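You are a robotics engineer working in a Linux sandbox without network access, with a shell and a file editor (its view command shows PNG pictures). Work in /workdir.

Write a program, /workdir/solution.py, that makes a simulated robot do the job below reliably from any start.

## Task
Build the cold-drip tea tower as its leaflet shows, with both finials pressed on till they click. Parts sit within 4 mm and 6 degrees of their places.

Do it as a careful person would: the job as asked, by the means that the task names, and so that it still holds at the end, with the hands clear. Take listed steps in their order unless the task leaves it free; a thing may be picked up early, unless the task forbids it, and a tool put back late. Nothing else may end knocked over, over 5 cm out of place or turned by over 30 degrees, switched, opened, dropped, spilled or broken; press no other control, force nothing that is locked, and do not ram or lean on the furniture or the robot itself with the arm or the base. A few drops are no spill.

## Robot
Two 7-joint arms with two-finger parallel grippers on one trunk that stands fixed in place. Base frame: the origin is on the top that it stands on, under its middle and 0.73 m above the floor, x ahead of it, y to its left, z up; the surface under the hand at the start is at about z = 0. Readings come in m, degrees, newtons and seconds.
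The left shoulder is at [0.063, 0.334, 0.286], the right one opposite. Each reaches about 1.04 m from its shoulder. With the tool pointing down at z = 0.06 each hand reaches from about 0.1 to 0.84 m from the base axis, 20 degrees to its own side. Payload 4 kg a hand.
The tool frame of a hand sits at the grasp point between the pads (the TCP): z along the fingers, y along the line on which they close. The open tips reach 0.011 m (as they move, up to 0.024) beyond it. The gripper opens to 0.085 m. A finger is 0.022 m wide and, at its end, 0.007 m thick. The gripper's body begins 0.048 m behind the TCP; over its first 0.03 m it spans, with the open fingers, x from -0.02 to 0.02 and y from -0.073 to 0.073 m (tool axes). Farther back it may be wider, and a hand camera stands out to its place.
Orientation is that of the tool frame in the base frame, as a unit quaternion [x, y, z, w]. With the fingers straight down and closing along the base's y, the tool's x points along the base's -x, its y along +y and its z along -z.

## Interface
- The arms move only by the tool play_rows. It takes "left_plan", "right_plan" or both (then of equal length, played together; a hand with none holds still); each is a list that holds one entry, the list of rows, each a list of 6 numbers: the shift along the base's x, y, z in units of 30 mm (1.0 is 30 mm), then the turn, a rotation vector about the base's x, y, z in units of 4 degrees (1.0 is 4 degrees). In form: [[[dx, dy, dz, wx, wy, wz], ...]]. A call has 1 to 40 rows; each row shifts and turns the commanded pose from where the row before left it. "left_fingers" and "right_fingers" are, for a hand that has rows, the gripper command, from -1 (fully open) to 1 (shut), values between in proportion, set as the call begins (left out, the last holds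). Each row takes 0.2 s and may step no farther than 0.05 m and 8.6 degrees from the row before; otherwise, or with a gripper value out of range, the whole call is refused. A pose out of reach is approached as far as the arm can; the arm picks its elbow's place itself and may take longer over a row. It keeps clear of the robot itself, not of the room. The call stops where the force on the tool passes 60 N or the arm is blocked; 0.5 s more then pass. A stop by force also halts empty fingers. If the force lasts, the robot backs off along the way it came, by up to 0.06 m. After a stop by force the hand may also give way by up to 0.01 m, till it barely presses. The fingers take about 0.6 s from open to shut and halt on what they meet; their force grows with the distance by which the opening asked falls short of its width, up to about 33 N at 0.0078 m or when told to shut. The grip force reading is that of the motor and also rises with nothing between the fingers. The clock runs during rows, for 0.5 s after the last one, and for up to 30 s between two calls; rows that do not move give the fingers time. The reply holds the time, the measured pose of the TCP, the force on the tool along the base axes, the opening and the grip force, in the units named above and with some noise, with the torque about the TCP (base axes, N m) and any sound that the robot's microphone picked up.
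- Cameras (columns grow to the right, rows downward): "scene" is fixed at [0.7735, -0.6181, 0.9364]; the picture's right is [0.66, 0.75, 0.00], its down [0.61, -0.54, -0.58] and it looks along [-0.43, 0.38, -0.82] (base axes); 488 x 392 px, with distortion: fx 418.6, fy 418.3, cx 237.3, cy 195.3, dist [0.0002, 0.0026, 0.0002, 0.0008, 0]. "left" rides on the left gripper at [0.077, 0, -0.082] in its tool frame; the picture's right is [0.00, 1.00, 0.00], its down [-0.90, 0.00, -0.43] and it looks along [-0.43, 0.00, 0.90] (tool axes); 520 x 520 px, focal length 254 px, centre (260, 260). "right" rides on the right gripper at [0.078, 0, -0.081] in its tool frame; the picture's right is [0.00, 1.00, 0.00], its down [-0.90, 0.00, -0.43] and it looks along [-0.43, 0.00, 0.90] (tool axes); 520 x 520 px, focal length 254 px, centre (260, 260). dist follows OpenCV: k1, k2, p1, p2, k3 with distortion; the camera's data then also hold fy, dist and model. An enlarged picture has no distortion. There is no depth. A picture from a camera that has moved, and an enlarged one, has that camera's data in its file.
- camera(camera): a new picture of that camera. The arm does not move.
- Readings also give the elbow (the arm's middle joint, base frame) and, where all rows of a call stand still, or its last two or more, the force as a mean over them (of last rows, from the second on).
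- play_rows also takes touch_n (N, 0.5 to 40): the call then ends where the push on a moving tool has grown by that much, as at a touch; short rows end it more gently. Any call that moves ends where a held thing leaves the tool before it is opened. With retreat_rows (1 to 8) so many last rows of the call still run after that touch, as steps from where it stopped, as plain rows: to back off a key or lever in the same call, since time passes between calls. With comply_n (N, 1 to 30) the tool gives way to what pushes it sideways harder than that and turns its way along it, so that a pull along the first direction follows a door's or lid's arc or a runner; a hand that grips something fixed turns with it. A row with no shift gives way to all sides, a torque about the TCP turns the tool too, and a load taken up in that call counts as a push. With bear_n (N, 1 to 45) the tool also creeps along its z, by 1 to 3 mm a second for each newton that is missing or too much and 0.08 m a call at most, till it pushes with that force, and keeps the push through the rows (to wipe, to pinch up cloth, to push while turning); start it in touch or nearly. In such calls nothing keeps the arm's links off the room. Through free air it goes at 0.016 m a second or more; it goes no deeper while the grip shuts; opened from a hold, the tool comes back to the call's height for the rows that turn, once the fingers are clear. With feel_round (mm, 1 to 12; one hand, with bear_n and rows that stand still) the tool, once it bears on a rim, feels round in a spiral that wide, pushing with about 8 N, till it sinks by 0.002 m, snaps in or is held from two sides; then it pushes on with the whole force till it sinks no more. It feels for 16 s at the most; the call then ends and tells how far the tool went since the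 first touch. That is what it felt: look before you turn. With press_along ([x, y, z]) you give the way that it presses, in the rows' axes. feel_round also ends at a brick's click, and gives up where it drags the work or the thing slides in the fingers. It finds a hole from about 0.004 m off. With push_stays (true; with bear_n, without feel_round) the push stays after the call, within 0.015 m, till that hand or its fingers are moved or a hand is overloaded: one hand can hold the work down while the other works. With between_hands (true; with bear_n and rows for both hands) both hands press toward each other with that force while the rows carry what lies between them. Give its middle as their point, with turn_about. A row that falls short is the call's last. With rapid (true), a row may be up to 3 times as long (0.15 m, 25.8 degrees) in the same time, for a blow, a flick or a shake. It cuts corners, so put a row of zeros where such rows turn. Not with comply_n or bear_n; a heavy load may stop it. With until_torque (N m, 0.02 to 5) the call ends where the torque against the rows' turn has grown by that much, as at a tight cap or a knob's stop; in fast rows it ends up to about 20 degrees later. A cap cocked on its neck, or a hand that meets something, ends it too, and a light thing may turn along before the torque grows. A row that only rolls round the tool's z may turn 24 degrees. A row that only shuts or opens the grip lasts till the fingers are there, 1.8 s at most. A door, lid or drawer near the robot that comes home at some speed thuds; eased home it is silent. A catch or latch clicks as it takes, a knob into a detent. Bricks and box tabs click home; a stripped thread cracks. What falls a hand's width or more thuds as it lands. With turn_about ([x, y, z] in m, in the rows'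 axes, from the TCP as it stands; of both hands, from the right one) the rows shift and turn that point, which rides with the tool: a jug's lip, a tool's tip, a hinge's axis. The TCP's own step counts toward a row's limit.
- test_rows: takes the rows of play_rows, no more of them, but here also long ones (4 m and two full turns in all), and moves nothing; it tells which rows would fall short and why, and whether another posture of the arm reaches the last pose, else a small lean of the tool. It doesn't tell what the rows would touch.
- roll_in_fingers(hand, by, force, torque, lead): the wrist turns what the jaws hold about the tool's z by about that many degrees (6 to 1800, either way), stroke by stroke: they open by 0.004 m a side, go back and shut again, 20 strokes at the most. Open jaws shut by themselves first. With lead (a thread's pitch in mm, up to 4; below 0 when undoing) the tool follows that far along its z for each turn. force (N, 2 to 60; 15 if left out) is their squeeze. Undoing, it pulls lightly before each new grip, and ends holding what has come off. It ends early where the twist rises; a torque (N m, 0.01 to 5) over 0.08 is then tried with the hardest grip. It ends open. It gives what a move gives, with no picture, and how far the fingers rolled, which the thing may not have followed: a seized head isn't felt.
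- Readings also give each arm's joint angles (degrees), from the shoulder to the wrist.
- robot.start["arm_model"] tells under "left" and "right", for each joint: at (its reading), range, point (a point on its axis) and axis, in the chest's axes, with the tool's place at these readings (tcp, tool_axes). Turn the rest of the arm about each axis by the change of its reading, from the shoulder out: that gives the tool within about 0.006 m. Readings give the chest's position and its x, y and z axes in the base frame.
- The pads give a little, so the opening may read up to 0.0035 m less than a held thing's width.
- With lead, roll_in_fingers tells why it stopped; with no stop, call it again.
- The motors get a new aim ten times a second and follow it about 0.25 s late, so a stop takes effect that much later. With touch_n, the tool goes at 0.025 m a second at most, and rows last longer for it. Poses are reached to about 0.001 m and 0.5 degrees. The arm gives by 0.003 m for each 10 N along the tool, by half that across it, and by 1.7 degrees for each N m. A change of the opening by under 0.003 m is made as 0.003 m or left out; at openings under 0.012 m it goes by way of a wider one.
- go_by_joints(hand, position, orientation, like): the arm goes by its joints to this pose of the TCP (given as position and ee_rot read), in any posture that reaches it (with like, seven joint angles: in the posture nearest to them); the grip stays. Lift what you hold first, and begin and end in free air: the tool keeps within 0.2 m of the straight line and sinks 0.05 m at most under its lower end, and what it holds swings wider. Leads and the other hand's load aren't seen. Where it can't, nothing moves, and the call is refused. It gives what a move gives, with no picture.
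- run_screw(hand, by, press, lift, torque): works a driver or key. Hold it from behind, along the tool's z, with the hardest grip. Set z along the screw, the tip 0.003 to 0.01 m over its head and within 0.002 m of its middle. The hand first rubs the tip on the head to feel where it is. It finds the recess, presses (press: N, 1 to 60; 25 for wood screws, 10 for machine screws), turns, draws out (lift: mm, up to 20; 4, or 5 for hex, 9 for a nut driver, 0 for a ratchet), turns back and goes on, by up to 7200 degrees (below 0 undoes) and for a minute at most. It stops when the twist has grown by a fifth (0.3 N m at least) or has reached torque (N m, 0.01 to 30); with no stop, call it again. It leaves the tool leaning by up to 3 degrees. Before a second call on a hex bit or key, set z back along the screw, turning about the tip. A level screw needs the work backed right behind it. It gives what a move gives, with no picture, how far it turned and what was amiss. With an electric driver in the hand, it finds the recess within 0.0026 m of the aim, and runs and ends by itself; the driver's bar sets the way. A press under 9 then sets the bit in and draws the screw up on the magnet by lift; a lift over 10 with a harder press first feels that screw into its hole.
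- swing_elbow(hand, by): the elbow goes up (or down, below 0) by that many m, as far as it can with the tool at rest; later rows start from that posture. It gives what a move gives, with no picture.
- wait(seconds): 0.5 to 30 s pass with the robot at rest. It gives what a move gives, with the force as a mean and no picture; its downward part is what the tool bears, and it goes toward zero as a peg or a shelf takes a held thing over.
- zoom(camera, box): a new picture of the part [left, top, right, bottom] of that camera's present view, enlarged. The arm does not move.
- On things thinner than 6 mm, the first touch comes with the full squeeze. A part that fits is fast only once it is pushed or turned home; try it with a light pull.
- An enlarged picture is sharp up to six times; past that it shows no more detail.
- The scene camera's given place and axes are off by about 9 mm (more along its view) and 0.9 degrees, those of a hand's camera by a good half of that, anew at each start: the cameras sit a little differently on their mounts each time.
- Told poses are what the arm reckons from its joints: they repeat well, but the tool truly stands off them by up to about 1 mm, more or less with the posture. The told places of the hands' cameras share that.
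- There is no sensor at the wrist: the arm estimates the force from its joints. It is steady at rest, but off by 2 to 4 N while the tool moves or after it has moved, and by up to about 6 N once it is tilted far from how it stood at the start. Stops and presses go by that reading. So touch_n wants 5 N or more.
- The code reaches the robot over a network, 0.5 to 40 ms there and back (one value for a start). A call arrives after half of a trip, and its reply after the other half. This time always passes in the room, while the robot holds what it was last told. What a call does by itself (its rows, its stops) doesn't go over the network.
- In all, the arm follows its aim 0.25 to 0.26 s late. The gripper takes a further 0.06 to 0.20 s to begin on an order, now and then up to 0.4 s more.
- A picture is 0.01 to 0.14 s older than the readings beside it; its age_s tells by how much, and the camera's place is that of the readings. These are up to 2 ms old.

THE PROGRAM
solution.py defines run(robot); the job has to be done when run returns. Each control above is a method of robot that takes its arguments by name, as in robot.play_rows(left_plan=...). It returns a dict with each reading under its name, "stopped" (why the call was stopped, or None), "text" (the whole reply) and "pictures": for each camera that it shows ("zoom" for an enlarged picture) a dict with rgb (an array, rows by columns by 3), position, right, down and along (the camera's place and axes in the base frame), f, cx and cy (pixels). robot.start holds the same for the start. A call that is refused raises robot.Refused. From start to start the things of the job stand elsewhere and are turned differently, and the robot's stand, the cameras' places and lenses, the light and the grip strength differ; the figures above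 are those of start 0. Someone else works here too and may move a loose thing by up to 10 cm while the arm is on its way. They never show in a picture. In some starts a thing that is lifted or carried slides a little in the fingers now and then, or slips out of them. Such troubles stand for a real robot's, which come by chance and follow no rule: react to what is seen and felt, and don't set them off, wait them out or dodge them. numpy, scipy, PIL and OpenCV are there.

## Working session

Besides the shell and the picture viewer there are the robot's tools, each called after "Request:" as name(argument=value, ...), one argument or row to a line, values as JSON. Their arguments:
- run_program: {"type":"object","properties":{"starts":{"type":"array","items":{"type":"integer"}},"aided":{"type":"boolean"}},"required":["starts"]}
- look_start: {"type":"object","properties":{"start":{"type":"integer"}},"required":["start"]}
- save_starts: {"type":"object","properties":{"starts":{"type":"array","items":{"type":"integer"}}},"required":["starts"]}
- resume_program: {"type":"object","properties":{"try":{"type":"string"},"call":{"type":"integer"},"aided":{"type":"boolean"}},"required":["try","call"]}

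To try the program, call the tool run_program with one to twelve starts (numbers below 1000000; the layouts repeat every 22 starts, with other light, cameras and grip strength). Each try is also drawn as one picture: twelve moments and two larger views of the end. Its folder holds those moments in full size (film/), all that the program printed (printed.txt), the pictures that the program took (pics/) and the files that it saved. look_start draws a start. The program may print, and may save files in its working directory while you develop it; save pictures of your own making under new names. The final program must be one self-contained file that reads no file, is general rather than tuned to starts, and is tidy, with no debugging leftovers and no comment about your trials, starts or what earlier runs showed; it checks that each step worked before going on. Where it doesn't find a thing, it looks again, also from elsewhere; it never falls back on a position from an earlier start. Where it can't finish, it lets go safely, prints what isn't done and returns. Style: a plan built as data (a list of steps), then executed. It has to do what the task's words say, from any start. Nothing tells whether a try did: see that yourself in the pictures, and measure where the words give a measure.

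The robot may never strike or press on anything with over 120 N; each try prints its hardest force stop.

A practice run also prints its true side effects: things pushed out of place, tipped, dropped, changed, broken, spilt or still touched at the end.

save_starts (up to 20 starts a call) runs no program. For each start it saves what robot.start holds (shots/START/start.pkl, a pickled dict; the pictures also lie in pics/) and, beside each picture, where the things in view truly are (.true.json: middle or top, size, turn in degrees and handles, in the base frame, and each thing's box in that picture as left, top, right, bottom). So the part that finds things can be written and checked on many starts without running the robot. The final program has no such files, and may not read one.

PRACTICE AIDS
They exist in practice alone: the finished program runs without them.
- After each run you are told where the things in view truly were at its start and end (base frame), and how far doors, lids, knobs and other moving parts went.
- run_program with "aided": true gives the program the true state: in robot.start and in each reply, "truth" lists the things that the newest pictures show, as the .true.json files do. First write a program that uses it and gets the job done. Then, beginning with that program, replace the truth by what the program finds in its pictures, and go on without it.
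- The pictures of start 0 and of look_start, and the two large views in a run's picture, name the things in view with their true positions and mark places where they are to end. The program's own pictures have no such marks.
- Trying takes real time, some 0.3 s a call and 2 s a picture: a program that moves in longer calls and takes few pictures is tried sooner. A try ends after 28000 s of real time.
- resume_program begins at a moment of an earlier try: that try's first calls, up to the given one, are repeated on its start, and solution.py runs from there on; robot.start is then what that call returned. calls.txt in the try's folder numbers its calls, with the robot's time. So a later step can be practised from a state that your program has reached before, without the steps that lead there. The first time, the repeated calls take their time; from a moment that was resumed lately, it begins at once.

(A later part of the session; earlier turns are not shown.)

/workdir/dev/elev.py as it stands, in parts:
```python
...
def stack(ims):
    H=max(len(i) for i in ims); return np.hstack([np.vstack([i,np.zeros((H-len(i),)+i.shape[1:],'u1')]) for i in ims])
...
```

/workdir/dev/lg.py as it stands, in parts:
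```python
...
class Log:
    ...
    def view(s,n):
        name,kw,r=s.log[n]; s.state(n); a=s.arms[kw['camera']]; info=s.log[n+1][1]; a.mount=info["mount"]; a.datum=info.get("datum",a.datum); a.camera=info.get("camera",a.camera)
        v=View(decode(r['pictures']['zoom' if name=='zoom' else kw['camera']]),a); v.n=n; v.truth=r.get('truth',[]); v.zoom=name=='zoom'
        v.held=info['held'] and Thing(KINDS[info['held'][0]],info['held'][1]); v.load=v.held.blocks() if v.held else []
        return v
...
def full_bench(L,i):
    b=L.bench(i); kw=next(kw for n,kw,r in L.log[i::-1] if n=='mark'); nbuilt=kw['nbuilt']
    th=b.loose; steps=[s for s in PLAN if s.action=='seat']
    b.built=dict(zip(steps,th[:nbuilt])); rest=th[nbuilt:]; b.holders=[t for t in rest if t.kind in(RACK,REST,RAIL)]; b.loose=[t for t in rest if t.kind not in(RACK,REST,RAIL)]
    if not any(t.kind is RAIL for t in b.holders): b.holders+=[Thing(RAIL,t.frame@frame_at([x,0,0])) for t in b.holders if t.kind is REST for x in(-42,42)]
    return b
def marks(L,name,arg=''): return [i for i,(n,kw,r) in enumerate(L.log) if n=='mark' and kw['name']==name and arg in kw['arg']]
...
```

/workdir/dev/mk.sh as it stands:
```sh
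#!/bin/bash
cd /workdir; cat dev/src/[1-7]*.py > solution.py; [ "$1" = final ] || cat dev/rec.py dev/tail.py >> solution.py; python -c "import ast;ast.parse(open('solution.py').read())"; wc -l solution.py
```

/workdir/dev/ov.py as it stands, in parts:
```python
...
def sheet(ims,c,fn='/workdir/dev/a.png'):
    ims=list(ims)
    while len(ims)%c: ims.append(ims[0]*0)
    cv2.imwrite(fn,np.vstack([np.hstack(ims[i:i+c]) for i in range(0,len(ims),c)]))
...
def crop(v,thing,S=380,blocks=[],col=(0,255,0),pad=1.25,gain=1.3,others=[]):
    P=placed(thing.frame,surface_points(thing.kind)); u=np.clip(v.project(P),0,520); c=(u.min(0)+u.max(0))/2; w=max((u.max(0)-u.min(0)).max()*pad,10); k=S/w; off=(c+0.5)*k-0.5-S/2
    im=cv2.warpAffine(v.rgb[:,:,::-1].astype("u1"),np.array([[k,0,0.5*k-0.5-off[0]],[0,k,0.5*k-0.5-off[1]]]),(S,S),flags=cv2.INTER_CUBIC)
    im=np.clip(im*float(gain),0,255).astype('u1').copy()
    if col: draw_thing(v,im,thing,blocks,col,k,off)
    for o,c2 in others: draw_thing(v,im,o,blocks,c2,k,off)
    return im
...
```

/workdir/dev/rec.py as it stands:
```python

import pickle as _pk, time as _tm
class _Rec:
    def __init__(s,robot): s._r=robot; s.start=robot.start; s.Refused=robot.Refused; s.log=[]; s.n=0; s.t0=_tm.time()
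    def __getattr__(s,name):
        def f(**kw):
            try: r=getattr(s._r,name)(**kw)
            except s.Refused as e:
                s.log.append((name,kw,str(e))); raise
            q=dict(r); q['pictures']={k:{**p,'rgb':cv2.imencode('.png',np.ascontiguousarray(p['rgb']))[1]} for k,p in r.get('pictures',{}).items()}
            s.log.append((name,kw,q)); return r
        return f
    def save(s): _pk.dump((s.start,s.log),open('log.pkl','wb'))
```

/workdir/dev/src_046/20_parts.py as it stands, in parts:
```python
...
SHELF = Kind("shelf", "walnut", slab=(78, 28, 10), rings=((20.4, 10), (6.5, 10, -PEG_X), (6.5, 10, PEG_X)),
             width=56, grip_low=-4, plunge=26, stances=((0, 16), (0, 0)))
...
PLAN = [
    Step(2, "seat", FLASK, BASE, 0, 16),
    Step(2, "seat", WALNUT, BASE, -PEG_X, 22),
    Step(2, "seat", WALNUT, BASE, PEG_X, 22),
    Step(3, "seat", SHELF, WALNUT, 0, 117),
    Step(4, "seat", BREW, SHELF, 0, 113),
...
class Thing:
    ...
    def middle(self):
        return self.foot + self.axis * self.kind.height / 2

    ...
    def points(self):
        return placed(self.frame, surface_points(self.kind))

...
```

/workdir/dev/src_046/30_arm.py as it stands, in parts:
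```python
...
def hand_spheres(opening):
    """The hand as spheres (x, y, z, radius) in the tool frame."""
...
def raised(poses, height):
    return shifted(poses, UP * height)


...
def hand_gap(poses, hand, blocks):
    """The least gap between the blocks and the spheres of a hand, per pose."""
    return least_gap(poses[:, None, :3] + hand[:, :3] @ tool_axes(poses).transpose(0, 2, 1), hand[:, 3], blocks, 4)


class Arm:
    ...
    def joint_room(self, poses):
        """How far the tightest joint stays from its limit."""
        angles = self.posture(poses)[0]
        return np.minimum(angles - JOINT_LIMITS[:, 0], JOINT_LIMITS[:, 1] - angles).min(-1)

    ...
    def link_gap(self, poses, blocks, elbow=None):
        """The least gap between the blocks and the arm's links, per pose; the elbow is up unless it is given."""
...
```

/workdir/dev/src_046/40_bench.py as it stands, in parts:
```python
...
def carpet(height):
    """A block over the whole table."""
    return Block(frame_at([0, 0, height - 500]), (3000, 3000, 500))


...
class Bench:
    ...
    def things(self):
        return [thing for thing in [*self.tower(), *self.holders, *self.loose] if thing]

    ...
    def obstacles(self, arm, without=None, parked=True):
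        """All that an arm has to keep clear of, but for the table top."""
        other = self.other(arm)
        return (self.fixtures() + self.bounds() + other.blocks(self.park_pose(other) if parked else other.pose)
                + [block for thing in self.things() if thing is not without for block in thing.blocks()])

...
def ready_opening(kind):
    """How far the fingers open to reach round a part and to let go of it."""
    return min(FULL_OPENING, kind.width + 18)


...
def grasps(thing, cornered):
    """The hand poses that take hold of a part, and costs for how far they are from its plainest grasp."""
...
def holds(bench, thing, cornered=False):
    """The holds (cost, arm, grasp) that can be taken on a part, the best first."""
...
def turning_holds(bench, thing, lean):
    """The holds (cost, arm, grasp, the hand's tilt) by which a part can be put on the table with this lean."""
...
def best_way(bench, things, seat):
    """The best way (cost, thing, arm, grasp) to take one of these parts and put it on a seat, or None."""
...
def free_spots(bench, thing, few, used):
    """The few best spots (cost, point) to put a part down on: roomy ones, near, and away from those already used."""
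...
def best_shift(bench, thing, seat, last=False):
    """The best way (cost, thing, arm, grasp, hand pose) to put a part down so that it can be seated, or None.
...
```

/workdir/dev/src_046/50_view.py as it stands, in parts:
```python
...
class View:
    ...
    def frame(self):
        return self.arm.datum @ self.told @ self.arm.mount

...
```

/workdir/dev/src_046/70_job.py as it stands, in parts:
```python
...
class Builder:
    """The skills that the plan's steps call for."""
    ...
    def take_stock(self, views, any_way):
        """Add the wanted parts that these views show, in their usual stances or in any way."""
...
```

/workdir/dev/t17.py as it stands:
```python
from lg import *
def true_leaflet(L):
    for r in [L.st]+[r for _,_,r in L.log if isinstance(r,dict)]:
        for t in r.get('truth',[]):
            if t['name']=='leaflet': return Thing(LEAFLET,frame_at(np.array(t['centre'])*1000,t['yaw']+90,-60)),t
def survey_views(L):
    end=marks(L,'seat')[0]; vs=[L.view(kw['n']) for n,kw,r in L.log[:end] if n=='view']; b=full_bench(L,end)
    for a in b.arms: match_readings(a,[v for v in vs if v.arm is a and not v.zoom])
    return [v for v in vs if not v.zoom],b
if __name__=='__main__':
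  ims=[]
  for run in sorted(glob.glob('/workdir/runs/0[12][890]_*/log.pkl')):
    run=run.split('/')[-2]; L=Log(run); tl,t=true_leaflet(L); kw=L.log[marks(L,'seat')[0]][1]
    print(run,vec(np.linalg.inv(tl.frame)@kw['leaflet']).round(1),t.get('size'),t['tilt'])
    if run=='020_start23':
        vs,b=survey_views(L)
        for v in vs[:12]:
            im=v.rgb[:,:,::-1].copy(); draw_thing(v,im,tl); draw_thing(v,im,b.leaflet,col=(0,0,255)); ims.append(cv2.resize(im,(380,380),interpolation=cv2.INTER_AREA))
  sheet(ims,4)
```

```bash
cd /workdir/dev; sed -n 291,560p src/70_job*
```

```text
        self.slide(arm, raised(pose_of(thing.frame @ hold), rise), stride=5, touch_n=TOUCH)
        view = self.sight(arm, thing, 4)
        self.slide(arm, raised(pose_of(thing.frame @ hold), rise))
        self.slide(arm, pose_of(thing.frame @ hold), stride=5, touch_n=TOUCH)
        self.sight(arm, thing, 1.5, [view])
        self.slide(arm, pose_of(thing.frame @ hold))
        self.rig.fingers(arm, 0)
        if not -4.5 < arm.opening - thing.kind.width < 11:
            self.rig.fingers(arm, opening)
            raise Missing(thing)
        return True

    def pick(self, arm, thing, grasp):
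        """Take a part and lift it clear; whether it is in the hand. A grasp that goes wrong is not chosen again."""
        self.use(arm)
        try:
            if not self.take_hold(arm, thing, grasp):
                return False
        except Setback:
            arm.barred.append(grasp)
            raise
        self.bench.loose.remove(thing)
        arm.take(thing)
        self.rise(arm, lift_height(thing))
        return True

    def let_go(self, arm):
        """Open the fingers and rise clear of the part."""
        thing, arm.held = arm.held, None
        self.rig.fingers(arm, ready_opening(thing.kind))
        self.rise(arm, lift_height(thing) - 10)

    def put_down(self, arm, pose):
        """Lower the held part at a pose till it rests, and leave it there."""
        thing = arm.held
        self.go(arm, raised(pose, lift_height(Thing(thing.kind, tool_frame(pose) @ arm.grip))))
        self.lower(arm, raised(pose, -4))
        if arm.pose[2] - pose[2] > slide_room(thing.kind):
            self.refuse(arm, pose)
        thing.frame = resting(thing)
        self.bench.loose.append(thing)
        self.let_go(arm)

    def put_back(self, arm):
        self.put_down(arm, way_back(self.bench, arm))

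    def shift(self, things, seat):
        """Stand up or move one of these parts, none of which can be seated from where it is, or make room round it."""
        ways = [best_shift(self.bench, thing, seat) for thing in things]
        if not any(ways):
            for arm in self.rig.arms:
                arm.barred.clear()
            self.examine(things[0])
            ways = [best_shift(self.bench, things[0], seat) or way_aside(self.bench, things[0])]
        if not any(ways):
            raise Missing(things[0], "cannot be reached")
        _, thing, arm, grasp, pose = min(filter(None, ways), key=lambda way: way[0])
        if self.pick(arm, thing, grasp):
            self.put_down(arm, pose)
            self.bench.used_spots.append(thing.middle * [1, 1, 0])

    def fetch(self, step):
        """Get the part of a step into a hand that can seat it."""
        for _ in range(8):
            things, seat = [thing for thing in self.bench.loose if thing.kind is step.kind], self.bench.seat(step)
            if not things:
                raise Setback(f"no {step.kind.name} was found")
            way = best_way(self.bench, things, seat)
            if way is None:
                self.shift(things, seat)
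            elif self.pick(way[2], way[1], way[3]):
                return way[2]
        raise Setback(f"the {step.kind.name} was not picked up")

    # -------- seating

    def sight_tower(self, arm, reach, earlier=()):
        """Look at the tower and put its place right; this view and the earlier ones."""
        points = np.vstack([thing.points for thing in self.bench.tower()])
        views = [*earlier, self.rig.picture(arm, points, reach + 4)]
        freedoms, change = sliding(reach, reach / 3), frame_at(-UP * self.bench.base.foot[2])
        if earlier:
            freedoms, change = freedoms + [[0, 0, 1, 0, 0, 0]], np.eye(4)
        if not self.fit_tower(views, change, freedoms):
            raise Missing(self.bench.base)
        return views

    def line_up(self, arm, step):
        """See the seat from both sides, then hold the part just over it; the pose in which the part will sit."""
        bench, thing = self.bench, arm.held
        poses, costs = placement_costs(bench, arm, thing, arm.grip, bench.seat(step))
        if not np.isfinite(costs.min()):
            arm.barred.append(arm.source)
            self.put_back(arm)
            raise Setback(f"the {thing.kind.name} cannot be seated as it was held")
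        choice, low, views = costs.argmin(), thing.kind.plunge + 25, []
        high = max(max(part.points[:, 2].max() for part in bench.tower()) + 25 - step.z, low + 25)
        aside = level(poses[choice, 3] + 90) * (80 if thing.kind.slab else 35)
        aside *= np.sign(aside @ (arm.pose - poses[choice])[:3])
        for shift, height in ((aside, high), (-aside, low + 15)):
            with contextlib.suppress(NoPath):
                self.overlook(arm, shifted(poses[choice], shift), np.linspace(height, low + 10, 4))
                views = self.sight_tower(arm, 3 if views else 8, views)
        self.go(arm, raised(placements(thing.kind, arm.grip, bench.seat(step))[choice], low))
        views = self.sight_tower(arm, 2 if views else 8, views)
        views.append(self.rig.picture(arm, np.vstack([thing.points, thing.points - UP * (low + 10)]), 4))
        if not fit_held(views[-1], arm):
            arm.holds_true = False
            arm.barred += [arm.source] * (thing.kind is SHELF)
            raise Setback(f"the {thing.kind.name} has turned in the fingers")
        for support in bench.supports(step).values():
            fit(views, [support], sliding(1.5, 0.5 * bool(support.kind.slab)), self.screens(support))
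        return placements(thing.kind, arm.grip, bench.seat(step))[choice]

    def offer(self, arm, step, along, across):
        """Lower the held part onto its seat, so far off the seen place; whether it went all the way down."""
        goal = self.line_up(arm, step)
        goal = shifted(goal, along * level(goal[3]) + across * level(goal[3] + 90))
        lowest = self.bench.seat(step)[2, 3] + min(step.kind.plunge / 2, 6)
        self.slide(arm, raised(goal, step.kind.plunge + 10), stride=5, touch_n=14)
        for force in (TOUCH, 14):
            self.lower(arm, raised(goal, -force * 0.6), force)
            if step.kind is FINIAL or arm.held.foot[2] > lowest:
                straight_still = fit_held(self.rig.picture(arm, arm.held.points, 12), arm)
                if step.kind is FINIAL and not straight_still:
                    break
            if arm.held.foot[2] <= lowest:
                return True
        self.rise(arm, lowest + step.kind.plunge + 25 - arm.held.foot[2])
        return False

    def seat(self, step):
        """Bring a part to its seat, lower it by feel, let go and look at it."""
        if step not in self.bench.built:
            arm = next((arm for arm in self.rig.arms if arm.held), None) or self.fetch(step)
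            if not any(self.offer(arm, step, *offset) for offset in OFFERS):
                self.put_back(arm)
                raise Setback(f"the {step.kind.name} did not go down onto its seat")
            self.bench.built[step] = Thing(step.kind, self.bench.seat(step))
            self.let_go(arm)
        self.inspect(self.busy_arm(), step)

    def inspect(self, arm, step):
        """Make sure that a part sits in its place, with looks from elsewhere if the first one leaves a doubt."""
        bench, thing, closes = self.bench, self.bench.built[step], []
        looks = self.visit(arm, [(thing.middle, *wish) for wish in CLOSE_VIEWS], LOOSE_HEIGHT)
        for view in itertools.chain([None], looks):
            if view:
                self.sight_tower(arm, 6)
            expected = thing.frame
            closes.append(self.rig.picture(arm, thing.points, 10))
            quality = fit(closes[-1:], [thing], sliding(5, bool(thing.kind.slab)), self.screens(thing))
            if quality > thing.kind.plain and np.linalg.norm(thing.foot - expected[:3, 3]) < 3:
                return
            thing.frame = expected
        del bench.built[step]
        qualities = [fit(closes, [thing], tumbling(thing, reach), self.screens(thing)) for reach in (9, 6, 3)]
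        if qualities[-1] < thing.kind.plain or thing.kind.plunge > lift_height(thing):
            raise Missing(thing)
        bench.loose.append(thing)
        raise Setback(f"the {thing.kind.name} sits askew")

    def press(self, step):
        """Press a finial home with the tips of the shut fingers, till it clicks."""
        bench, rig = self.bench, self.rig
        seated = next(done for done in bench.built if done.kind is FINIAL and done.x == step.x)
        finial = bench.built[seated]

        def on_top(heading):
            return pose_with([0, 0, finger_tip(0)], finial.foot + UP * FINIAL.height, heading, 0)

        poses = np.array([on_top(heading) for heading in range(0, 360, 15)])
        costs = np.array([awkwardness(arm, poses, 0, 30, bench.obstacles(arm, finial))
                          + 2 * (arm is not self.busy_arm()) for arm in rig.arms])
        which, choice = np.unravel_index(costs.argmin(), costs.shape)
        arm = rig.arms[which]
        self.use(arm)
        self.go(arm, raised(poses[choice], 30), 0)
        self.sight_tower(arm, 4)
        self.inspect(arm, seated)
        pose = on_top(poses[choice, 3])
        self.go(arm, raised(pose, 30), 0)
        for force in (18, 26, 34):
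            if rig.snaps == len(self.pressed):
                self.slide(arm, raised(pose, 6))
                rig.line(arm, raised(pose, -force), stride=1.2, touch_n=force)
        self.slide(arm, raised(pose, 30))
        if rig.snaps == len(self.pressed):
            raise Setback("the finial did not click")
        self.pressed.append(step)
        rig.snaps = len(self.pressed)
        finial.frame = frame_at(UP * (step.z - seated.z)) @ finial.frame

    # -------- the whole

    def busy_arm(self):
        """The arm that is farther from where it waits."""
        return max(self.rig.arms, key=lambda arm: np.linalg.norm(arm.pose[:3] - self.bench.park_pose(arm)[:3]))

    def recover(self, setback, afresh):
        """Get the hands into free air, empty if afresh, and the knowledge of the table right again."""
        bench, arm, near = self.bench, self.busy_arm(), None
        if arm.pose[2] < LOOSE_HEIGHT + 30:
            self.rig.line(arm, raised(arm.pose, 60), stride=5, touch_n=15)
        if arm.held and (afresh or not arm.holds_true):
            self.put_back(arm)
        if isinstance(setback, NoPath):
            with contextlib.suppress(NoPath):
                self.park(arm)
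        elif isinstance(setback, Missing) and setback.thing is bench.base:
            self.find_tower(arm)
        elif isinstance(setback, Missing):
            near = setback.thing.middle
            bench.mistaken.append(setback.thing)
            bench.loose = [thing for thing in bench.loose if thing is not setback.thing]
        if not arm.held:
            self.search(arm, near)

    def carry_out(self, plan):
        """Do the steps in their order, going back to one whose part has come off; those that are not done."""
        done, begun, setback = set(), dict.fromkeys(plan, 0), None
        while to_do := [step for step in plan if step not in done or step.action == "seat"
                        and step not in self.bench.built]:
            step = to_do[0]
            begun[step] += 1
            if begun[step] > ATTEMPTS:
                break
            try:
                if setback:
                    self.recover(setback, begun[step] % 4 == 0)
                getattr(self, step.action)(step)
                done.add(step)
                setback = None
                self.bench.forget_setbacks()
            except Setback as trouble:
                print(f"{step}: {trouble}")
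                setback = trouble
        return to_do

    def stand_back(self):
        """Put back whatever is still held and take both hands away."""
        for arm in sorted(self.rig.arms, key=lambda arm: arm is not self.busy_arm()):
            for _ in range(2):
                with contextlib.suppress(Setback):
                    if arm.held:
                        self.put_back(arm)
                    self.park(arm)


def run(robot):
    builder, to_do = Builder(robot), PLAN
    try:
        builder.get_ready()
        to_do = builder.carry_out(PLAN)
    except Setback as setback:
        print(f"Could not begin: {setback}")
    builder.stand_back()
    print("Not done: " + "; ".join(map(str, to_do)) if to_do else "The tower is built.")
```

```bash
cd /workdir/dev; cat fake.py | head -150; cat lg.py; cat t38.py
```

```text
"""Kinematic dry run of the plan with perfect sight."""
from held import *
import layouts, traceback
from t17 import true_leaflet
def known():
    try: return pickle.load(open('lay.pkl','rb'))
    except Exception: pass
    K={}
    for run in sorted(glob.glob('/workdir/runs/0[12][0-9]_*/log.pkl')):
        run=run.split('/')[-2]; s=int(run.split('start')[1])%22
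        if run<'019': continue
        L=Log(run); m=marks(L,'seat')
        if not m: continue
        b=full_bench(L,m[0]); K[s]=dict(edge=b.edge,leaflet=true_leaflet(L)[0].frame@frame_at([-10,0,17.3]),things=[(t.kind.name,t.frame) for t in b.things()])
    pickle.dump(K,open('lay.pkl','wb')); return K
import os
RNG=np.random.default_rng(int(os.environ.get('SEED',0))); NOISE=float(os.environ.get('NOISE',0))
class FakeRig(Rig):
    def __init__(s,arms): s.arms=arms; s.snaps=0; s.time=0; s.b=None
    def set(s,arm,frame):
        for _ in range(3):
            points,axes,turn=arm.chain(arm.joints); J=np.vstack([np.cross(axes,points[7]-points[:7]).T/1000,axes.T])
            w=np.append((frame[:3,3]-points[7])/1000,cv2.Rodrigues(frame[:3,:3]@turn.T)[0])
            arm.joints=arm.joints+np.degrees(J.T@np.linalg.solve(J@J.T+1e-5*np.eye(6),w))
        arm.frame=arm.aim=frame
        if arm.held: arm.held.frame=frame@arm.grip
    def null(s,arm,mm=None):
        points,axes,turn=arm.chain(arm.joints); J=np.vstack([np.cross(axes,points[7]-points[:7]).T/1000,axes.T])
        n=np.linalg.svd(J)[2][-1]; v=np.cross(axes[:3],points[3]-points[:3]).T@n[:3]
        if mm is None: n=n*np.sign(v[2])*2
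        else: n=n*np.sign(np.cross(v,points[5]-points[1])[2])*np.clip(np.degrees(mm/max(np.linalg.norm(v),1)),-8,8)
        if (np.abs(arm.joints+n)<[175,126,175,145,175,117,175]).all(): arm.joints=arm.joints+n
        s.set(arm,arm.frame)
    def call(s,*a,**k):
        if a==('swing_elbow',):
            arm=next(x for x in s.arms if x.name==k['hand']); e0=arm.chain(arm.joints)[0][3]; s.sw=getattr(s,'sw',0)+1
            for _ in range(40):
                e=arm.chain(arm.joints)[0][3]
                if np.linalg.norm(e-arm.posture(arm.pose)[1])<42 or np.linalg.norm(e-e0)>90: break
                s.null(arm)
        return dict(stopped=None,text='')
    def picture(s,*a): return None
    def play(s,arm,poses,opening=None,**o):
        bias=NOISE*RNG.normal()*(3 if RNG.random()<0.1 else 1)*(len(poses)>6 and not o)
        for p in poses:
            s.set(arm,tool_frame(p)); s.time+=0.2
            if bias: s.null(arm,bias)
        if opening is not None: arm.opening=opening
        return s.call()
    def fingers(s,arm,opening):
        arm.opening=opening
        if opening==0: arm.opening=min(s.b.loose,key=lambda t:np.linalg.norm(t.points-arm.pose[:3],axis=1).min()).kind.width
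    def unfold(s,arm,pose):
        if NOISE and getattr(s,'n',0)>2 and (abs(arm.joints[2])>90 and arm.pose[2]<300 or int(pose[0])%10==0): raise layouts.Refusal('no way')
        s.n=getattr(s,'n',0)+1; arm.joints=arm.joint_angles(pose); s.set(arm,tool_frame(pose)); return s.call()
class Fake(Builder):
    def __init__(s,b):
        s.bench=b; s.rig=FakeRig(b.arms); s.rig.b=b; s.pressed=[]; s.notes=[]
        for a in b.arms: s.rig.unfold(a,b.park_pose(a))
    def sight(s,*a): pass
    check_neighbours=inspect=search=sight
    def sight_tower(s,*a): return [0]
    def lower(s,arm,goal,force=8): s.check_links(arm,goal); s.rig.line(arm,raised(goal,4))
    def press(s,step): s.rig.snaps=len(s.pressed)-1; Builder.press(s,step)
    def put_down(s,arm,pose): s.notes.append('%s:%s%d>%d'%(arm.held.kind.name[:3],arm.name[0],arm.source[4],pose[4])); th=arm.held; Builder.put_down(s,arm,pose); th.frame=moved(th.frame,th.middle,np.r_[RNG.uniform(-3,3,2),0,0,0,RNG.uniform(-10,10)])
layouts.fit=layouts.fit_held=lambda *a:1
K=known(); layouts.ATTEMPTS=6
def bench(s):
    b=bench_of(s); b.leaflet=None; T=truth_of(s); left=b.holders[0].foot[1]>0
    for t in T:
        if t['name']=='leaflet': b.leaflet=Thing(LEAFLET,frame_at(np.array(t['centre'])*1000,t['yaw']+90,-60)@frame_at([-10,0,17.3]))
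    if s==7: b.loose.append(Thing(FINIAL,stood(FINIAL,FINIAL.stances[0],np.array([400,30,0.]),30)))
    k=K.get(s) or K[1 if left else 9]
    b.edge=k['edge']; b.leaflet=b.leaflet or Thing(LEAFLET,k['leaflet'])
    if s in K:
        th=[Thing(KINDS[n],f) for n,f in k['things']]; b.loose+=[t for t in th if t.kind in(BREW,FLASK) and not any(o.kind is t.kind for o in b.loose)]
    return b
def shake(b,rng):
    for t in b.loose:
        if t.kind is FINIAL or t.kind in(BREW,FLASK,BASKET,WATER,LID) and rng.random()<float(os.environ.get("P",0.25)):
            f=t.frame
            for _ in range(50):
                t.frame=f; t.frame=moved(f,t.middle,np.r_[level(rng.uniform(0,360))*rng.uniform(0,100),0,0,rng.uniform(-180,180)*(t.kind is FINIAL)])
                if b.on_table(t.middle,40) and min(x.distance(t.points).min() for x in b.fixtures()+[x for o in b.things() if o is not t for x in o.blocks()])>15: break
            else: t.frame=f
def dump(F,s):
    from t63 import names
    a=F.busy_arm(); b=F.bench; pts=a.chain(a.joints)[0]; p=a.pose[None]
    print('  >',a.name,a.held and a.held.kind.name,'pose',a.pose.round(),'q',a.joints.round(),'up',a.joint_angles(a.pose).round(),'elbow',pts[3].round(),'up',a.posture(a.pose)[1].round(),'room %.0f'%a.joint_room(a.pose))
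    for what,f in (('link',lambda x:a.link_gap(p,[x],pts[3][None])[0]),('linkup',lambda x:a.link_gap(p,[x])[0]),('hand',lambda x:hand_gap(p,a.laden(a.opening),[x])[0])):
        g=sorted((round(f(x)),n) for n,x in names(b,a)); print('  >  ',what,g[:2])
if __name__=='__main__':
    for a in sys.argv[1:]:
        s=int(a); b=bench(s%22); RNG=np.random.default_rng(s+1000*int(os.environ.get('SEED',0)))
        if s>=22: shake(b,np.random.default_rng(s))
        plan=[st for st in PLAN if any(t.kind is st.kind for t in b.loose)]
        plan=[st for st in plan if st.on is BASE or any(p.kind is st.on for p in plan)]
        F=Fake(b); t0=time.time(); left=F.carry_out(plan); left and dump(F,s); F.stand_back(); print(s,'LEFT %d'%len(left) if left else 'ok',F.notes,'u%d s%d %.0fs %.0fs'%(F.rig.n,getattr(F.rig,'sw',0),F.rig.time,time.time()-t0),flush=True)
from ov import *
KINDS={k.name:k for k in [BASE,FLASK,WALNUT,SHELF,BREW,BASKET,BRASS,FINIAL,WATER,LID,NEEDLE,RACK,REST,RAIL,LEAFLET]}
def read(run):
    return pickle.load(open(glob.glob(f'/workdir/runs/{run}/log.pkl')[0],'rb'))
class Log:
    def __init__(s,run):
        s.run=run; s.st,s.log=read(run); s.arms={h:Arm(h,s.st) for h in ('left','right')}
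    def state(s,i):
        """arms as after entry i"""
        for n,kw,r in s.log[i::-1]:
            if isinstance(r,dict) and 'left_position' in r:
                for a in s.arms.values(): a.held=None; a.read(r)
                return r
    def bench(s,i):
        s.state(i); b=Bench(list(s.arms.values()))
        for n,kw,r in s.log[i::-1]:
            if n=='mark':
                b.edge=kw['edge']; b.leaflet=None if kw['leaflet'] is None else Thing(LEAFLET,kw['leaflet'])
                th=[Thing(KINDS[k],f) for k,f in kw['things']]; b.base=th[0] if th else None; b.loose=th[1:]
                for h,m in kw['mounts'].items(): s.arms[h].mount=m
                break
        return b
    def view(s,n):
        name,kw,r=s.log[n]; s.state(n); a=s.arms[kw['camera']]; info=s.log[n+1][1]; a.mount=info["mount"]; a.datum=info.get("datum",a.datum); a.camera=info.get("camera",a.camera)
        v=View(decode(r['pictures']['zoom' if name=='zoom' else kw['camera']]),a); v.n=n; v.truth=r.get('truth',[]); v.zoom=name=='zoom'
        v.held=info['held'] and Thing(KINDS[info['held'][0]],info['held'][1]); v.load=v.held.blocks() if v.held else []
        return v
    def show(s,a=0,b=None):
        for i,(n,kw,r) in list(enumerate(s.log))[a:b]:
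            if n=='view': continue
            if n=='mark': print(i,'##',kw['name'],kw['arg'])
            elif n=='setback': print(i,'!!',kw)
            elif n=='fit':
                d=np.linalg.inv(kw['before'][0])@kw['after'][0]
                print(i,'   fit',kw['who'],kw['kinds'][0],len(kw['kinds']),'q %.2f'%kw['q'],(kw['after'][0]-kw['before'][0])[:3,3].round(1),vec(d)[3:].round(1))
            elif isinstance(r,str): print(i,n,'REFUSED',r[:200])
            elif n in('camera','zoom'): print(i,n,kw['camera'],kw.get('box',''))
            else:
                h=kw.get('hand') or ('left' if 'left_plan' in kw else 'right'); s.state(i); A=s.arms[h]
                opt={k:v for k,v in kw.items() if not k.endswith('plan') and k not in('position','orientation','like','hand')}
                ex=[l for l in r['text'].split('\n') if any(w in l for w in('reach','heard','felt','sank','went','meet'))]
                print(i,n[:4],h[0],len(kw.get(h+'_plan',[[]])[0]),{k[-7:]:np.round(v,2).tolist() for k,v in opt.items()} or '','t%.0f'%r['time'],A.pose.round(1),'o%.1f'%A.opening,'f',A.force.round(0),'q3 %.0f'%A.joints[2],(r['stopped'] or '')[:50],[e[:260] for e in ex] or '')
def full_bench(L,i):
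    b=L.bench(i); kw=next(kw for n,kw,r in L.log[i::-1] if n=='mark'); nbuilt=kw['nbuilt']
    th=b.loose; steps=[s for s in PLAN if s.action=='seat']
    b.built=dict(zip(steps,th[:nbuilt])); rest=th[nbuilt:]; b.holders=[t for t in rest if t.kind in(RACK,REST,RAIL)]; b.loose=[t for t in rest if t.kind not in(RACK,REST,RAIL)]
    if not any(t.kind is RAIL for t in b.holders): b.holders+=[Thing(RAIL,t.frame@frame_at([x,0,0])) for t in b.holders if t.kind is REST for x in(-42,42)]
    return b
def marks(L,name,arg=''): return [i for i,(n,kw,r) in enumerate(L.log) if n=='mark' and kw['name']==name and arg in kw['arg']]
if __name__=='__main__':
    L=Log(sys.argv[1]); L.show(*[int(x) for x in sys.argv[2:]])
# offline re-run of every search after a loss: t38.py GLOB [entry ...]
from lg import *
from drop_set import TN
ims=[]; only=[int(a) for a in sys.argv[2:]]
for run in sorted(glob.glob('/workdir/runs/'+sys.argv[1]+'/log.pkl')):
    run=run.split('/')[-2]; L=Log(run)
    for i in marks(L,'search')[1:]:
        if only and i not in only: continue
        j=next((j for j in range(i+1,len(L.log)) if L.log[j][0]=='mark'),len(L.log))
        ns=[kw['n'] for n,kw,r in L.log[i:j] if n=='view'][:4]
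        if not ns: continue
        b=full_bench(L,i); vs=[L.view(n) for n in ns]
        B=Builder.__new__(Builder); B.bench=b; B.rig=type('R',(),dict(arms=b.arms)); n=len(b.loose); want=B.wanted(); t0=time.time()
        if only:
            f0=fit_loose
            def spy(views,thing,*a,**k):
                m=thing.middle; q=f0(views,thing,*a,**k); print('   cand',thing.kind.name,m.round(0),'->',thing.middle.round(0),round(heading_of(thing.axis)),round(thing.lean),'q %.2f'%q); return q
            Survey.find.__globals__['fit_loose']=spy
        B.take_stock(vs,True); new=b.loose[n:]
        if not new: print(run[-8:],i,[k.name for k in want],'NOT FOUND'); continue
        for x in new:
            T=[t for v in vs for t in v.truth if t['name']==TN[x.kind.name]][::-1]
            if not T: print(run,i,x.kind.name,'FALSE',x.middle.round(0)); continue
            t=min(T,key=lambda t:np.linalg.norm(np.array(t['centre'])*1000-x.middle)); c=np.array(t['centre'])*1000
            s=Survey([],[],B.screens(x)); s.views=vs; q=fit(s.sharpest(x.middle),[x.copy()],sliding(0.5),s.screens)
            print(run[-8:],i,'%-13s'%x.kind.name,'tilt',t['tilt'],'| q %.2f'%q,(x.middle-c).round(1),'lean %.0f'%x.lean,'T'*x.tumbled,'%.1fs'%(time.time()-t0))
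            if x.lean>10: ims.append(crop(s.sharpest(x.middle)[0] if s.sharpest(x.middle) else vs[0],x,S=260,gain=1.1,pad=1.5))
if ims: sheet(ims[:36],6)
```

```bash
cd /workdir/dev; ./mk.sh; cat ov.py | head -30; cat > t80.py <<'EOF'
# can the found tumbled part be shifted?  t80.py RUN entry
from lg import *
for spec in sys.argv[1:]:
    run,i=spec.split(':'); i=int(i); L=Log(run)
    j=next((j for j in range(i+1,len(L.log)) if L.log[j][0]=='mark'),len(L.log))
    ns=[kw['n'] for n,kw,r in L.log[i:j] if n=='view'][:4]
    b=full_bench(L,i); vs=[L.view(n) for n in ns]
    B=Builder.__new__(Builder); B.bench=b; B.rig=type('R',(),dict(arms=b.arms)); n=len(b.loose)
    B.take_stock(vs,True)
    for x in b.loose[n:]:
        step=next(s for s in PLAN if s.action=='seat' and s not in b.built); t0=time.time()
        print(run,x.kind.name,x.middle.round(),round(x.lean),x.tumbled,step)
        seat=b.seat(step); w=best_way(b,[x],seat); print(' way',w and (round(w[0],1),w[2].name,w[3].round()))
        w=best_shift(b,x,seat); print(' shift',w and (round(w[0],1),w[2].name,w[3].round(),w[4].round()),'%.1fs'%(time.time()-t0))
EOF
ls ../runs | grep 045; for r in 310 317 314 321 325; do python - <<EOF
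from lg import *
L=Log('045_start$r'); print($r,marks(L,'search'))
EOF
done
```

```text
2285 solution.py
import sys,glob,pickle,json,time; sys.path.insert(0,'/workdir/dev')
from layouts import *
def corners(b):
    if b.round: P=np.vstack([circle(b.half[0],z,count=32) for z in (-b.half[2],b.half[2])])
    else: P=np.array(list(itertools.product(*[(-h,h) for h in b.half])))
    return placed(b.frame,P)
def draw_blocks(v,im,blocks,col=(0,255,0),k=1):
    for b in blocks:
        P=corners(b); P=P[within(v.frame,P)[:,2]>3]
        if len(P)<3: continue
        uv=np.clip((v.project(P)+0.5)*k-0.5,-3000,3000)
        cv2.polylines(im,[cv2.convexHull((uv*16).astype(np.int32))],True,col,1,cv2.LINE_AA,4)
def old_view(name,st,mount):
    d=pickle.load(open(name+'.pkl','rb')); h='left' if 'left_position' in d['tool'] else 'right'
    a=Arm(h,st); a.read(d['tool']); a.mount=mount; d['rgb']=cv2.imread(name+'.png')[:,:,::-1]; v=View(d,a); v.truth=d['truth']; return v
def sheet(ims,c,fn='/workdir/dev/a.png'):
    ims=list(ims)
    while len(ims)%c: ims.append(ims[0]*0)
    cv2.imwrite(fn,np.vstack([np.hstack(ims[i:i+c]) for i in range(0,len(ims),c)]))
ALL=dict(NAMES); ALL.update({'column rack':RACK,'shelf rest':REST})
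def decode(p): return {**p,'rgb':cv2.imdecode(p['rgb'],1)}
def true_things(T):
    out=[]
    for t in T:
        if t['name'] in ALL:
            k=ALL[t['name']]; c=np.array(t['centre'])*1000.
            f=frame_at(c,t['yaw']+180,t['tilt']) if t['tilt']>30 else frame_at(c,t['yaw'])
            f[:3,3]=c-f[:3,2]*k.height/2
            if k in (RACK,REST): f[2,3]=0
            th=Thing(k,f)
045_start310
045_start312
045_start314
045_start317
045_start321
045_start325
310 [101, 194, 340, 537, 576, 609, 642, 673, 766, 798]
317 [109, 137, 404, 609, 715, 824, 935, 1069, 1143, 1204, 1493, 1560, 1629, 1719, 1757, 1789, 1908, 1931, 1963, 2081]
314 [103, 202, 341, 444, 513, 701, 872, 998, 1130, 1436, 1646, 1679, 1714, 1748, 1810]
321 [105, 137, 180, 366, 487, 654, 766, 956, 1024, 1077, 1563, 1655]
325 [103, 122, 367, 480, 523, 551, 587, 632, 664, 685]
```

```bash
cd /workdir/dev; export OMP_NUM_THREADS=1; (python t80.py 045_start310:537 045_start317:1719 045_start325:523 > o1.txt 2>&1 &  python t80.py 045_start314:1646 045_start321:1563 045_start325:480 > o2.txt 2>&1; wait); cat o1.txt o2.txt
```

```text
045_start310 brew glass [ 129. -116.   31.] 60 False panel 4: seat the brew glass
 way (np.float64(4.2), 'left', array([ 119., -120.,   44.,   23.,  -15.]))
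 shift (np.float64(8.1), 'left', array([ 120., -120.,   45., -157.,   22.]), array([ 165., -157.,   48.,  210.,  -38.])) 2.6s
045_start317 shelf [ 428. -309.   16.] 17 True panel 6: seat the shelf
 way None
 shift None 0.0s
045_start325 brew glass [-127. -149.   31.] 60 False panel 4: seat the brew glass
 way (np.float64(11.4), 'left', array([-138., -148.,   45.,   -4.,   22.]))
 shift (np.float64(17.0), 'left', array([-138., -148.,   45.,   -4.,   22.]), array([  97., -160.,   31., -180.,   -8.])) 1.3s
045_start314 water glass [317.   7.  37.] 71 True panel 7: seat the water glass
 way (np.float64(6.5), 'left', array([322.,  22.,  47., 251.,  15.]))
 shift (np.float64(8.2), 'left', array([322.,  23.,  48., 251.,  30.]), array([230., -63.,  34., -60.,  11.])) 2.1s
045_start321 lid [149. 180.   9.] 0 False panel 8: seat the lid
 way (np.float64(3.7), 'right', array([149., 180.,  26.,  45.,   0.]))
 shift (np.float64(7.0), 'right', array([149., 180.,  26.,  45.,   0.]), array([240., 240.,  26.,  60.,   0.])) 2.8s
045_start325 brew glass [164. 105.  31.] 59 False panel 4: seat the brew glass
 way (np.float64(5.4), 'right', array([ 153.,  104.,   45., -176.,   22.]))
 shift (np.float64(9.6), 'right', array([ 153.,  104.,   45., -176.,   22.]), array([363., 275.,  48., 120., -38.])) 3.6s
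```

```bash
cd /workdir/dev; export OMP_NUM_THREADS=1; cat > t81.py <<'EOF'
from lg import *
run,i='045_start317',1719; L=Log(run)
j=next((j for j in range(i+1,len(L.log)) if L.log[j][0]=='mark'),len(L.log))
ns=[kw['n'] for n,kw,r in L.log[i:j] if n=='view'][:4]
b=full_bench(L,i); vs=[L.view(n) for n in ns]
B=Builder.__new__(Builder); B.bench=b; B.rig=type('R',(),dict(arms=b.arms)); n=len(b.loose)
B.take_stock(vs,True); x=b.loose[n]
print(x.frame.round(2), x.points[:,2].min(), x.points[:,2].max(), x.upright, x.lying)
for c in (False,True):
    poses,costs=grasps(x,c)
    for arm in b.arms:
        obs=b.obstacles(arm,x); hand=hand_spheres(ready_opening(SHELF))
        print(c,arm.name)
        for p,cc in zip(poses,costs):
            col=np.stack([raised(p,h) for h in np.linspace(0,60,4)])
            print('  ',p.round(),round(cc,1),'room %.0f'%arm.joint_room(col).min(),'hand %.1f'%hand_gap(col,hand,obs).min(),'link %.0f'%arm.link_gap(col,obs).min(),'carpet %.1f'%hand_gap(p[None],hand,[carpet(0)])[0]) if arm.name=='right' else 0
print([(t.kind.name,t.middle.round(),round(t.heading)) for t in b.things()])
sheet([crop(v,x,S=400,gain=1.1,pad=1.5) for v in vs],2)
EOF
python t81.py
```

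```text
[[   1.      0.01    0.01  427.69]
 [  -0.02    0.95    0.3  -310.41]
 [  -0.01   -0.3     0.95   10.78]
 [   0.      0.      0.      1.  ]] 1.6896328161479257 29.427669752770427 True False
False left
False right
   [ 428. -310.   27.   -1.    0.] 3.0 room 11 hand -4.5 link 60 carpet 11.5
   [ 426. -309.   29.   -1.  -15.] 3.5 room -15 hand -4.1 link 60 carpet 11.9
   [ 429. -309.   29.   -1.   15.] 3.5 room 35 hand -1.9 link 60 carpet 11.9
   [ 424. -309.   29.   -1.  -30.] 5.2 room -25 hand -4.2 link 24 carpet 11.8
   [ 431. -309.   29.   -1.   30.] 5.2 room 39 hand -0.2 link 60 carpet 11.8
   [ 421. -309.   29.   -1.  -42.] 7.4 room -24 hand -4.6 link 12 carpet 11.4
   [ 428. -310.   27.  179.    0.] 3.0 room -16 hand -4.5 link 60 carpet 11.5
   [ 429. -309.   29.  179.  -15.] 3.5 room -18 hand -1.9 link 60 carpet 11.9
   [ 426. -309.   29.  179.   15.] 3.5 room -15 hand -4.1 link 60 carpet 11.9
   [ 431. -309.   29.  179.  -30.] 5.2 room -18 hand -0.2 link 60 carpet 11.8
   [ 424. -309.   29.  179.   30.] 5.2 room -25 hand -4.2 link 24 carpet 11.8
   [ 434. -309.   29.  179.  -42.] 7.4 room -18 hand 0.7 link 60 carpet 11.4
True left
True right
   [ 490. -311.   27.   -1.    0.] 3.0 room 18 hand 5.8 link 60 carpet 11.5
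   [ 473. -310.   27.   -1.    0.] 3.0 room 16 hand 5.5 link 60 carpet 11.5
   [ 453. -310.   27.   -1.    0.] 3.0 room 14 hand 5.5 link 60 carpet 11.5
   [ 403. -310.   27.   -1.    0.] 3.0 room 8 hand 0.7 link 60 carpet 11.5
   [ 383. -309.   27.   -1.    0.] 3.0 room 5 hand 10.7 link 60 carpet 11.5
   [ 366. -309.   27.   -1.    0.] 3.0 room 3 hand 19.3 link 60 carpet 11.5
   [ 484. -314.   29.   -1.  -15.] 3.5 room -9 hand 6.6 link 60 carpet 12.6
   [ 467. -313.   29.   -1.  -15.] 3.5 room -11 hand 6.4 link 60 carpet 12.4
   [ 448. -311.   29.   -1.  -15.] 3.5 room -10 hand 6.2 link 60 carpet 12.2
   [ 400. -307.   28.   -1.  -15.] 3.5 room -20 hand 2.8 link 60 carpet 11.6
   [ 381. -305.   28.   -1.  -15.] 3.5 room -21 hand 14.7 link 58 carpet 11.4
   [ 365. -304.   28.   -1.  -15.] 3.5 room -22 hand 14.9 link 52 carpet 11.2
   [ 491. -305.   28.   -1.   15.] 3.5 room 43 hand 10.8 link 60 carpet 11.2
   [ 475. -306.   28.   -1.   15.] 3.5 room 41 hand 6.5 link 60 carpet 11.4
   [ 456. -307.   28.   -1.   15.] 3.5 room 38 hand 5.6 link 60 carpet 11.6
   [ 407. -311.   29.   -1.   15.] 3.5 room 31 hand -0.8 link 60 carpet 12.2
   [ 388. -312.   29.   -1.   15.] 3.5 room 27 hand 9.3 link 60 carpet 12.4
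   [ 371. -313.   29.   -1.   15.] 3.5 room 24 hand 19.5 link 60 carpet 12.6
   [ 366. -309.   27.  179.    0.] 3.0 room -15 hand 10.5 link 60 carpet 11.5
   [ 383. -309.   27.  179.    0.] 3.0 room -16 hand 10.7 link 60 carpet 11.5
   [ 403. -310.   27.  179.    0.] 3.0 room -16 hand 0.7 link 60 carpet 11.5
   [ 453. -310.   27.  179.    0.] 3.0 room -16 hand 5.5 link 60 carpet 11.5
   [ 473. -310.   27.  179.    0.] 3.0 room -17 hand 5.5 link 60 carpet 11.5
   [ 490. -311.   27.  179.    0.] 3.0 room -17 hand 5.8 link 60 carpet 11.5
   [ 371. -313.   29.  179.  -15.] 3.5 room -18 hand 19.5 link 60 carpet 12.6
   [ 388. -312.   29.  179.  -15.] 3.5 room -18 hand 9.3 link 60 carpet 12.4
   [ 407. -311.   29.  179.  -15.] 3.5 room -18 hand -0.8 link 60 carpet 12.2
   [ 456. -307.   28.  179.  -15.] 3.5 room -18 hand 5.6 link 60 carpet 11.6
   [ 475. -306.   28.  179.  -15.] 3.5 room -17 hand 6.5 link 60 carpet 11.4
   [ 491. -305.   28.  179.  -15.] 3.5 room -17 hand 10.8 link 60 carpet 11.2
   [ 365. -304.   28.  179.   15.] 3.5 room -22 hand -2.2 link 52 carpet 11.2
   [ 381. -305.   28.  179.   15.] 3.5 room -21 hand 4.0 link 58 carpet 11.4
   [ 400. -307.   28.  179.   15.] 3.5 room -20 hand 2.8 link 60 carpet 11.6
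   [ 448. -311.   29.  179.   15.] 3.5 room -10 hand 6.2 link 60 carpet 12.2
   [ 467. -313.   29.  179.   15.] 3.5 room -12 hand 6.4 link 60 carpet 12.4
   [ 484. -314.   29.  179.   15.] 3.5 room -13 hand 6.6 link 60 carpet 12.6
[('base', array([ 304., -201.,   19.]), 44), ('flask', array([ 303., -202.,   55.]), 44), ('walnut column', array([ 261., -243.,   81.]), 44), ('walnut column', array([ 347., -160.,   81.]), 44), ('shelf', array([ 304., -201.,  121.]), 44), ('brew glass', array([ 303., -201.,  144.]), 44), ('leaf basket', array([ 302., -202.,  161.]), 44), ('brass column', array([ 261., -243.,  179.]), 44), ('brass column', array([ 346., -161.,  179.]), 44), ('column rack', array([ 609., -244.,   10.]), -246), ('shelf rest', array([ 455., -373.,    3.]), -217), ('shelf rest', array([ 400., -445.,    3.]), -217), ('rest rail', array([ 488., -399.,    8.]), -217), ('rest rail', array([ 421., -348.,    8.]), -217), ('rest rail', array([ 433., -470.,    8.]), -217), ('rest rail', array([ 367., -419.,    8.]), -217), ('lid', array([ 143., -134.,    9.]), 0), ('finial', array([218., 113.,  11.]), 0), ('water glass', array([  55., -207.,   44.]), 0), ('drip needle', array([ 586., -175.,   71.]), 0), ('finial', array([398.,   2.,  11.]), -150), ('shelf', array([ 428., -309.,   16.]), -1)]
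```

View /workdir/dev/a.png

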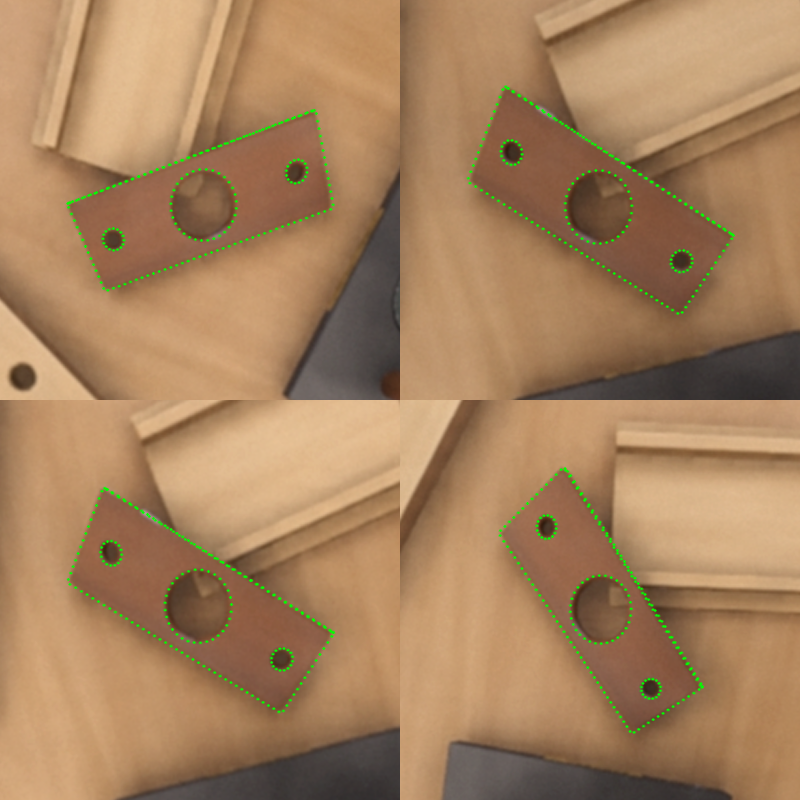

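```bash
cd /workdir/dev; export OMP_NUM_THREADS=1; sed -i '/^for c in/,$d' t81.py; cat >> t81.py <<'EOF'
print(free_spots(b,x,30,[]))
print(len(holds(b,x)),len(holds(b,x,True)),turning_holds(b,x,0)[:3])
print(b.leaflet.foot,b.edge)
EOF
python t81.py
```

```text
[[   1.      0.01    0.01  427.69]
 [  -0.02    0.95    0.3  -310.41]
 [  -0.01   -0.3     0.95   10.78]
 [   0.      0.      0.      1.  ]] 1.6896328161479257 29.427669752770427 True False
[]
0 23 [(np.float64(4.7487706591035375), <layouts.Arm object at 0x7f6d601d4830>, array([ 365.73, -309.06,   26.61,   -0.7 ,    0.  ]), np.float64(-0.637065461715224)), (np.float64(5.498868270771094), <layouts.Arm object at 0x7f6d6012b250>, array([ 371.25, -313.1 ,   29.39,   -0.7 ,   15.  ]), np.float64(14.362934538284776)), (np.float64(5.620617540174407), <layouts.Arm object at 0x7f6d601d4830>, array([ 364.5 , -303.5 ,   27.94,   -0.7 ,  -15.  ]), np.float64(-15.637065461715224))]
[ 269.18 -560.15  133.  ] [[  0.71   0.71   0.   268.7 ]
 [ -0.71   0.71  -0.   268.7 ]
 [ -0.     0.     1.     0.  ]
 [  0.     0.     0.     1.  ]]
```

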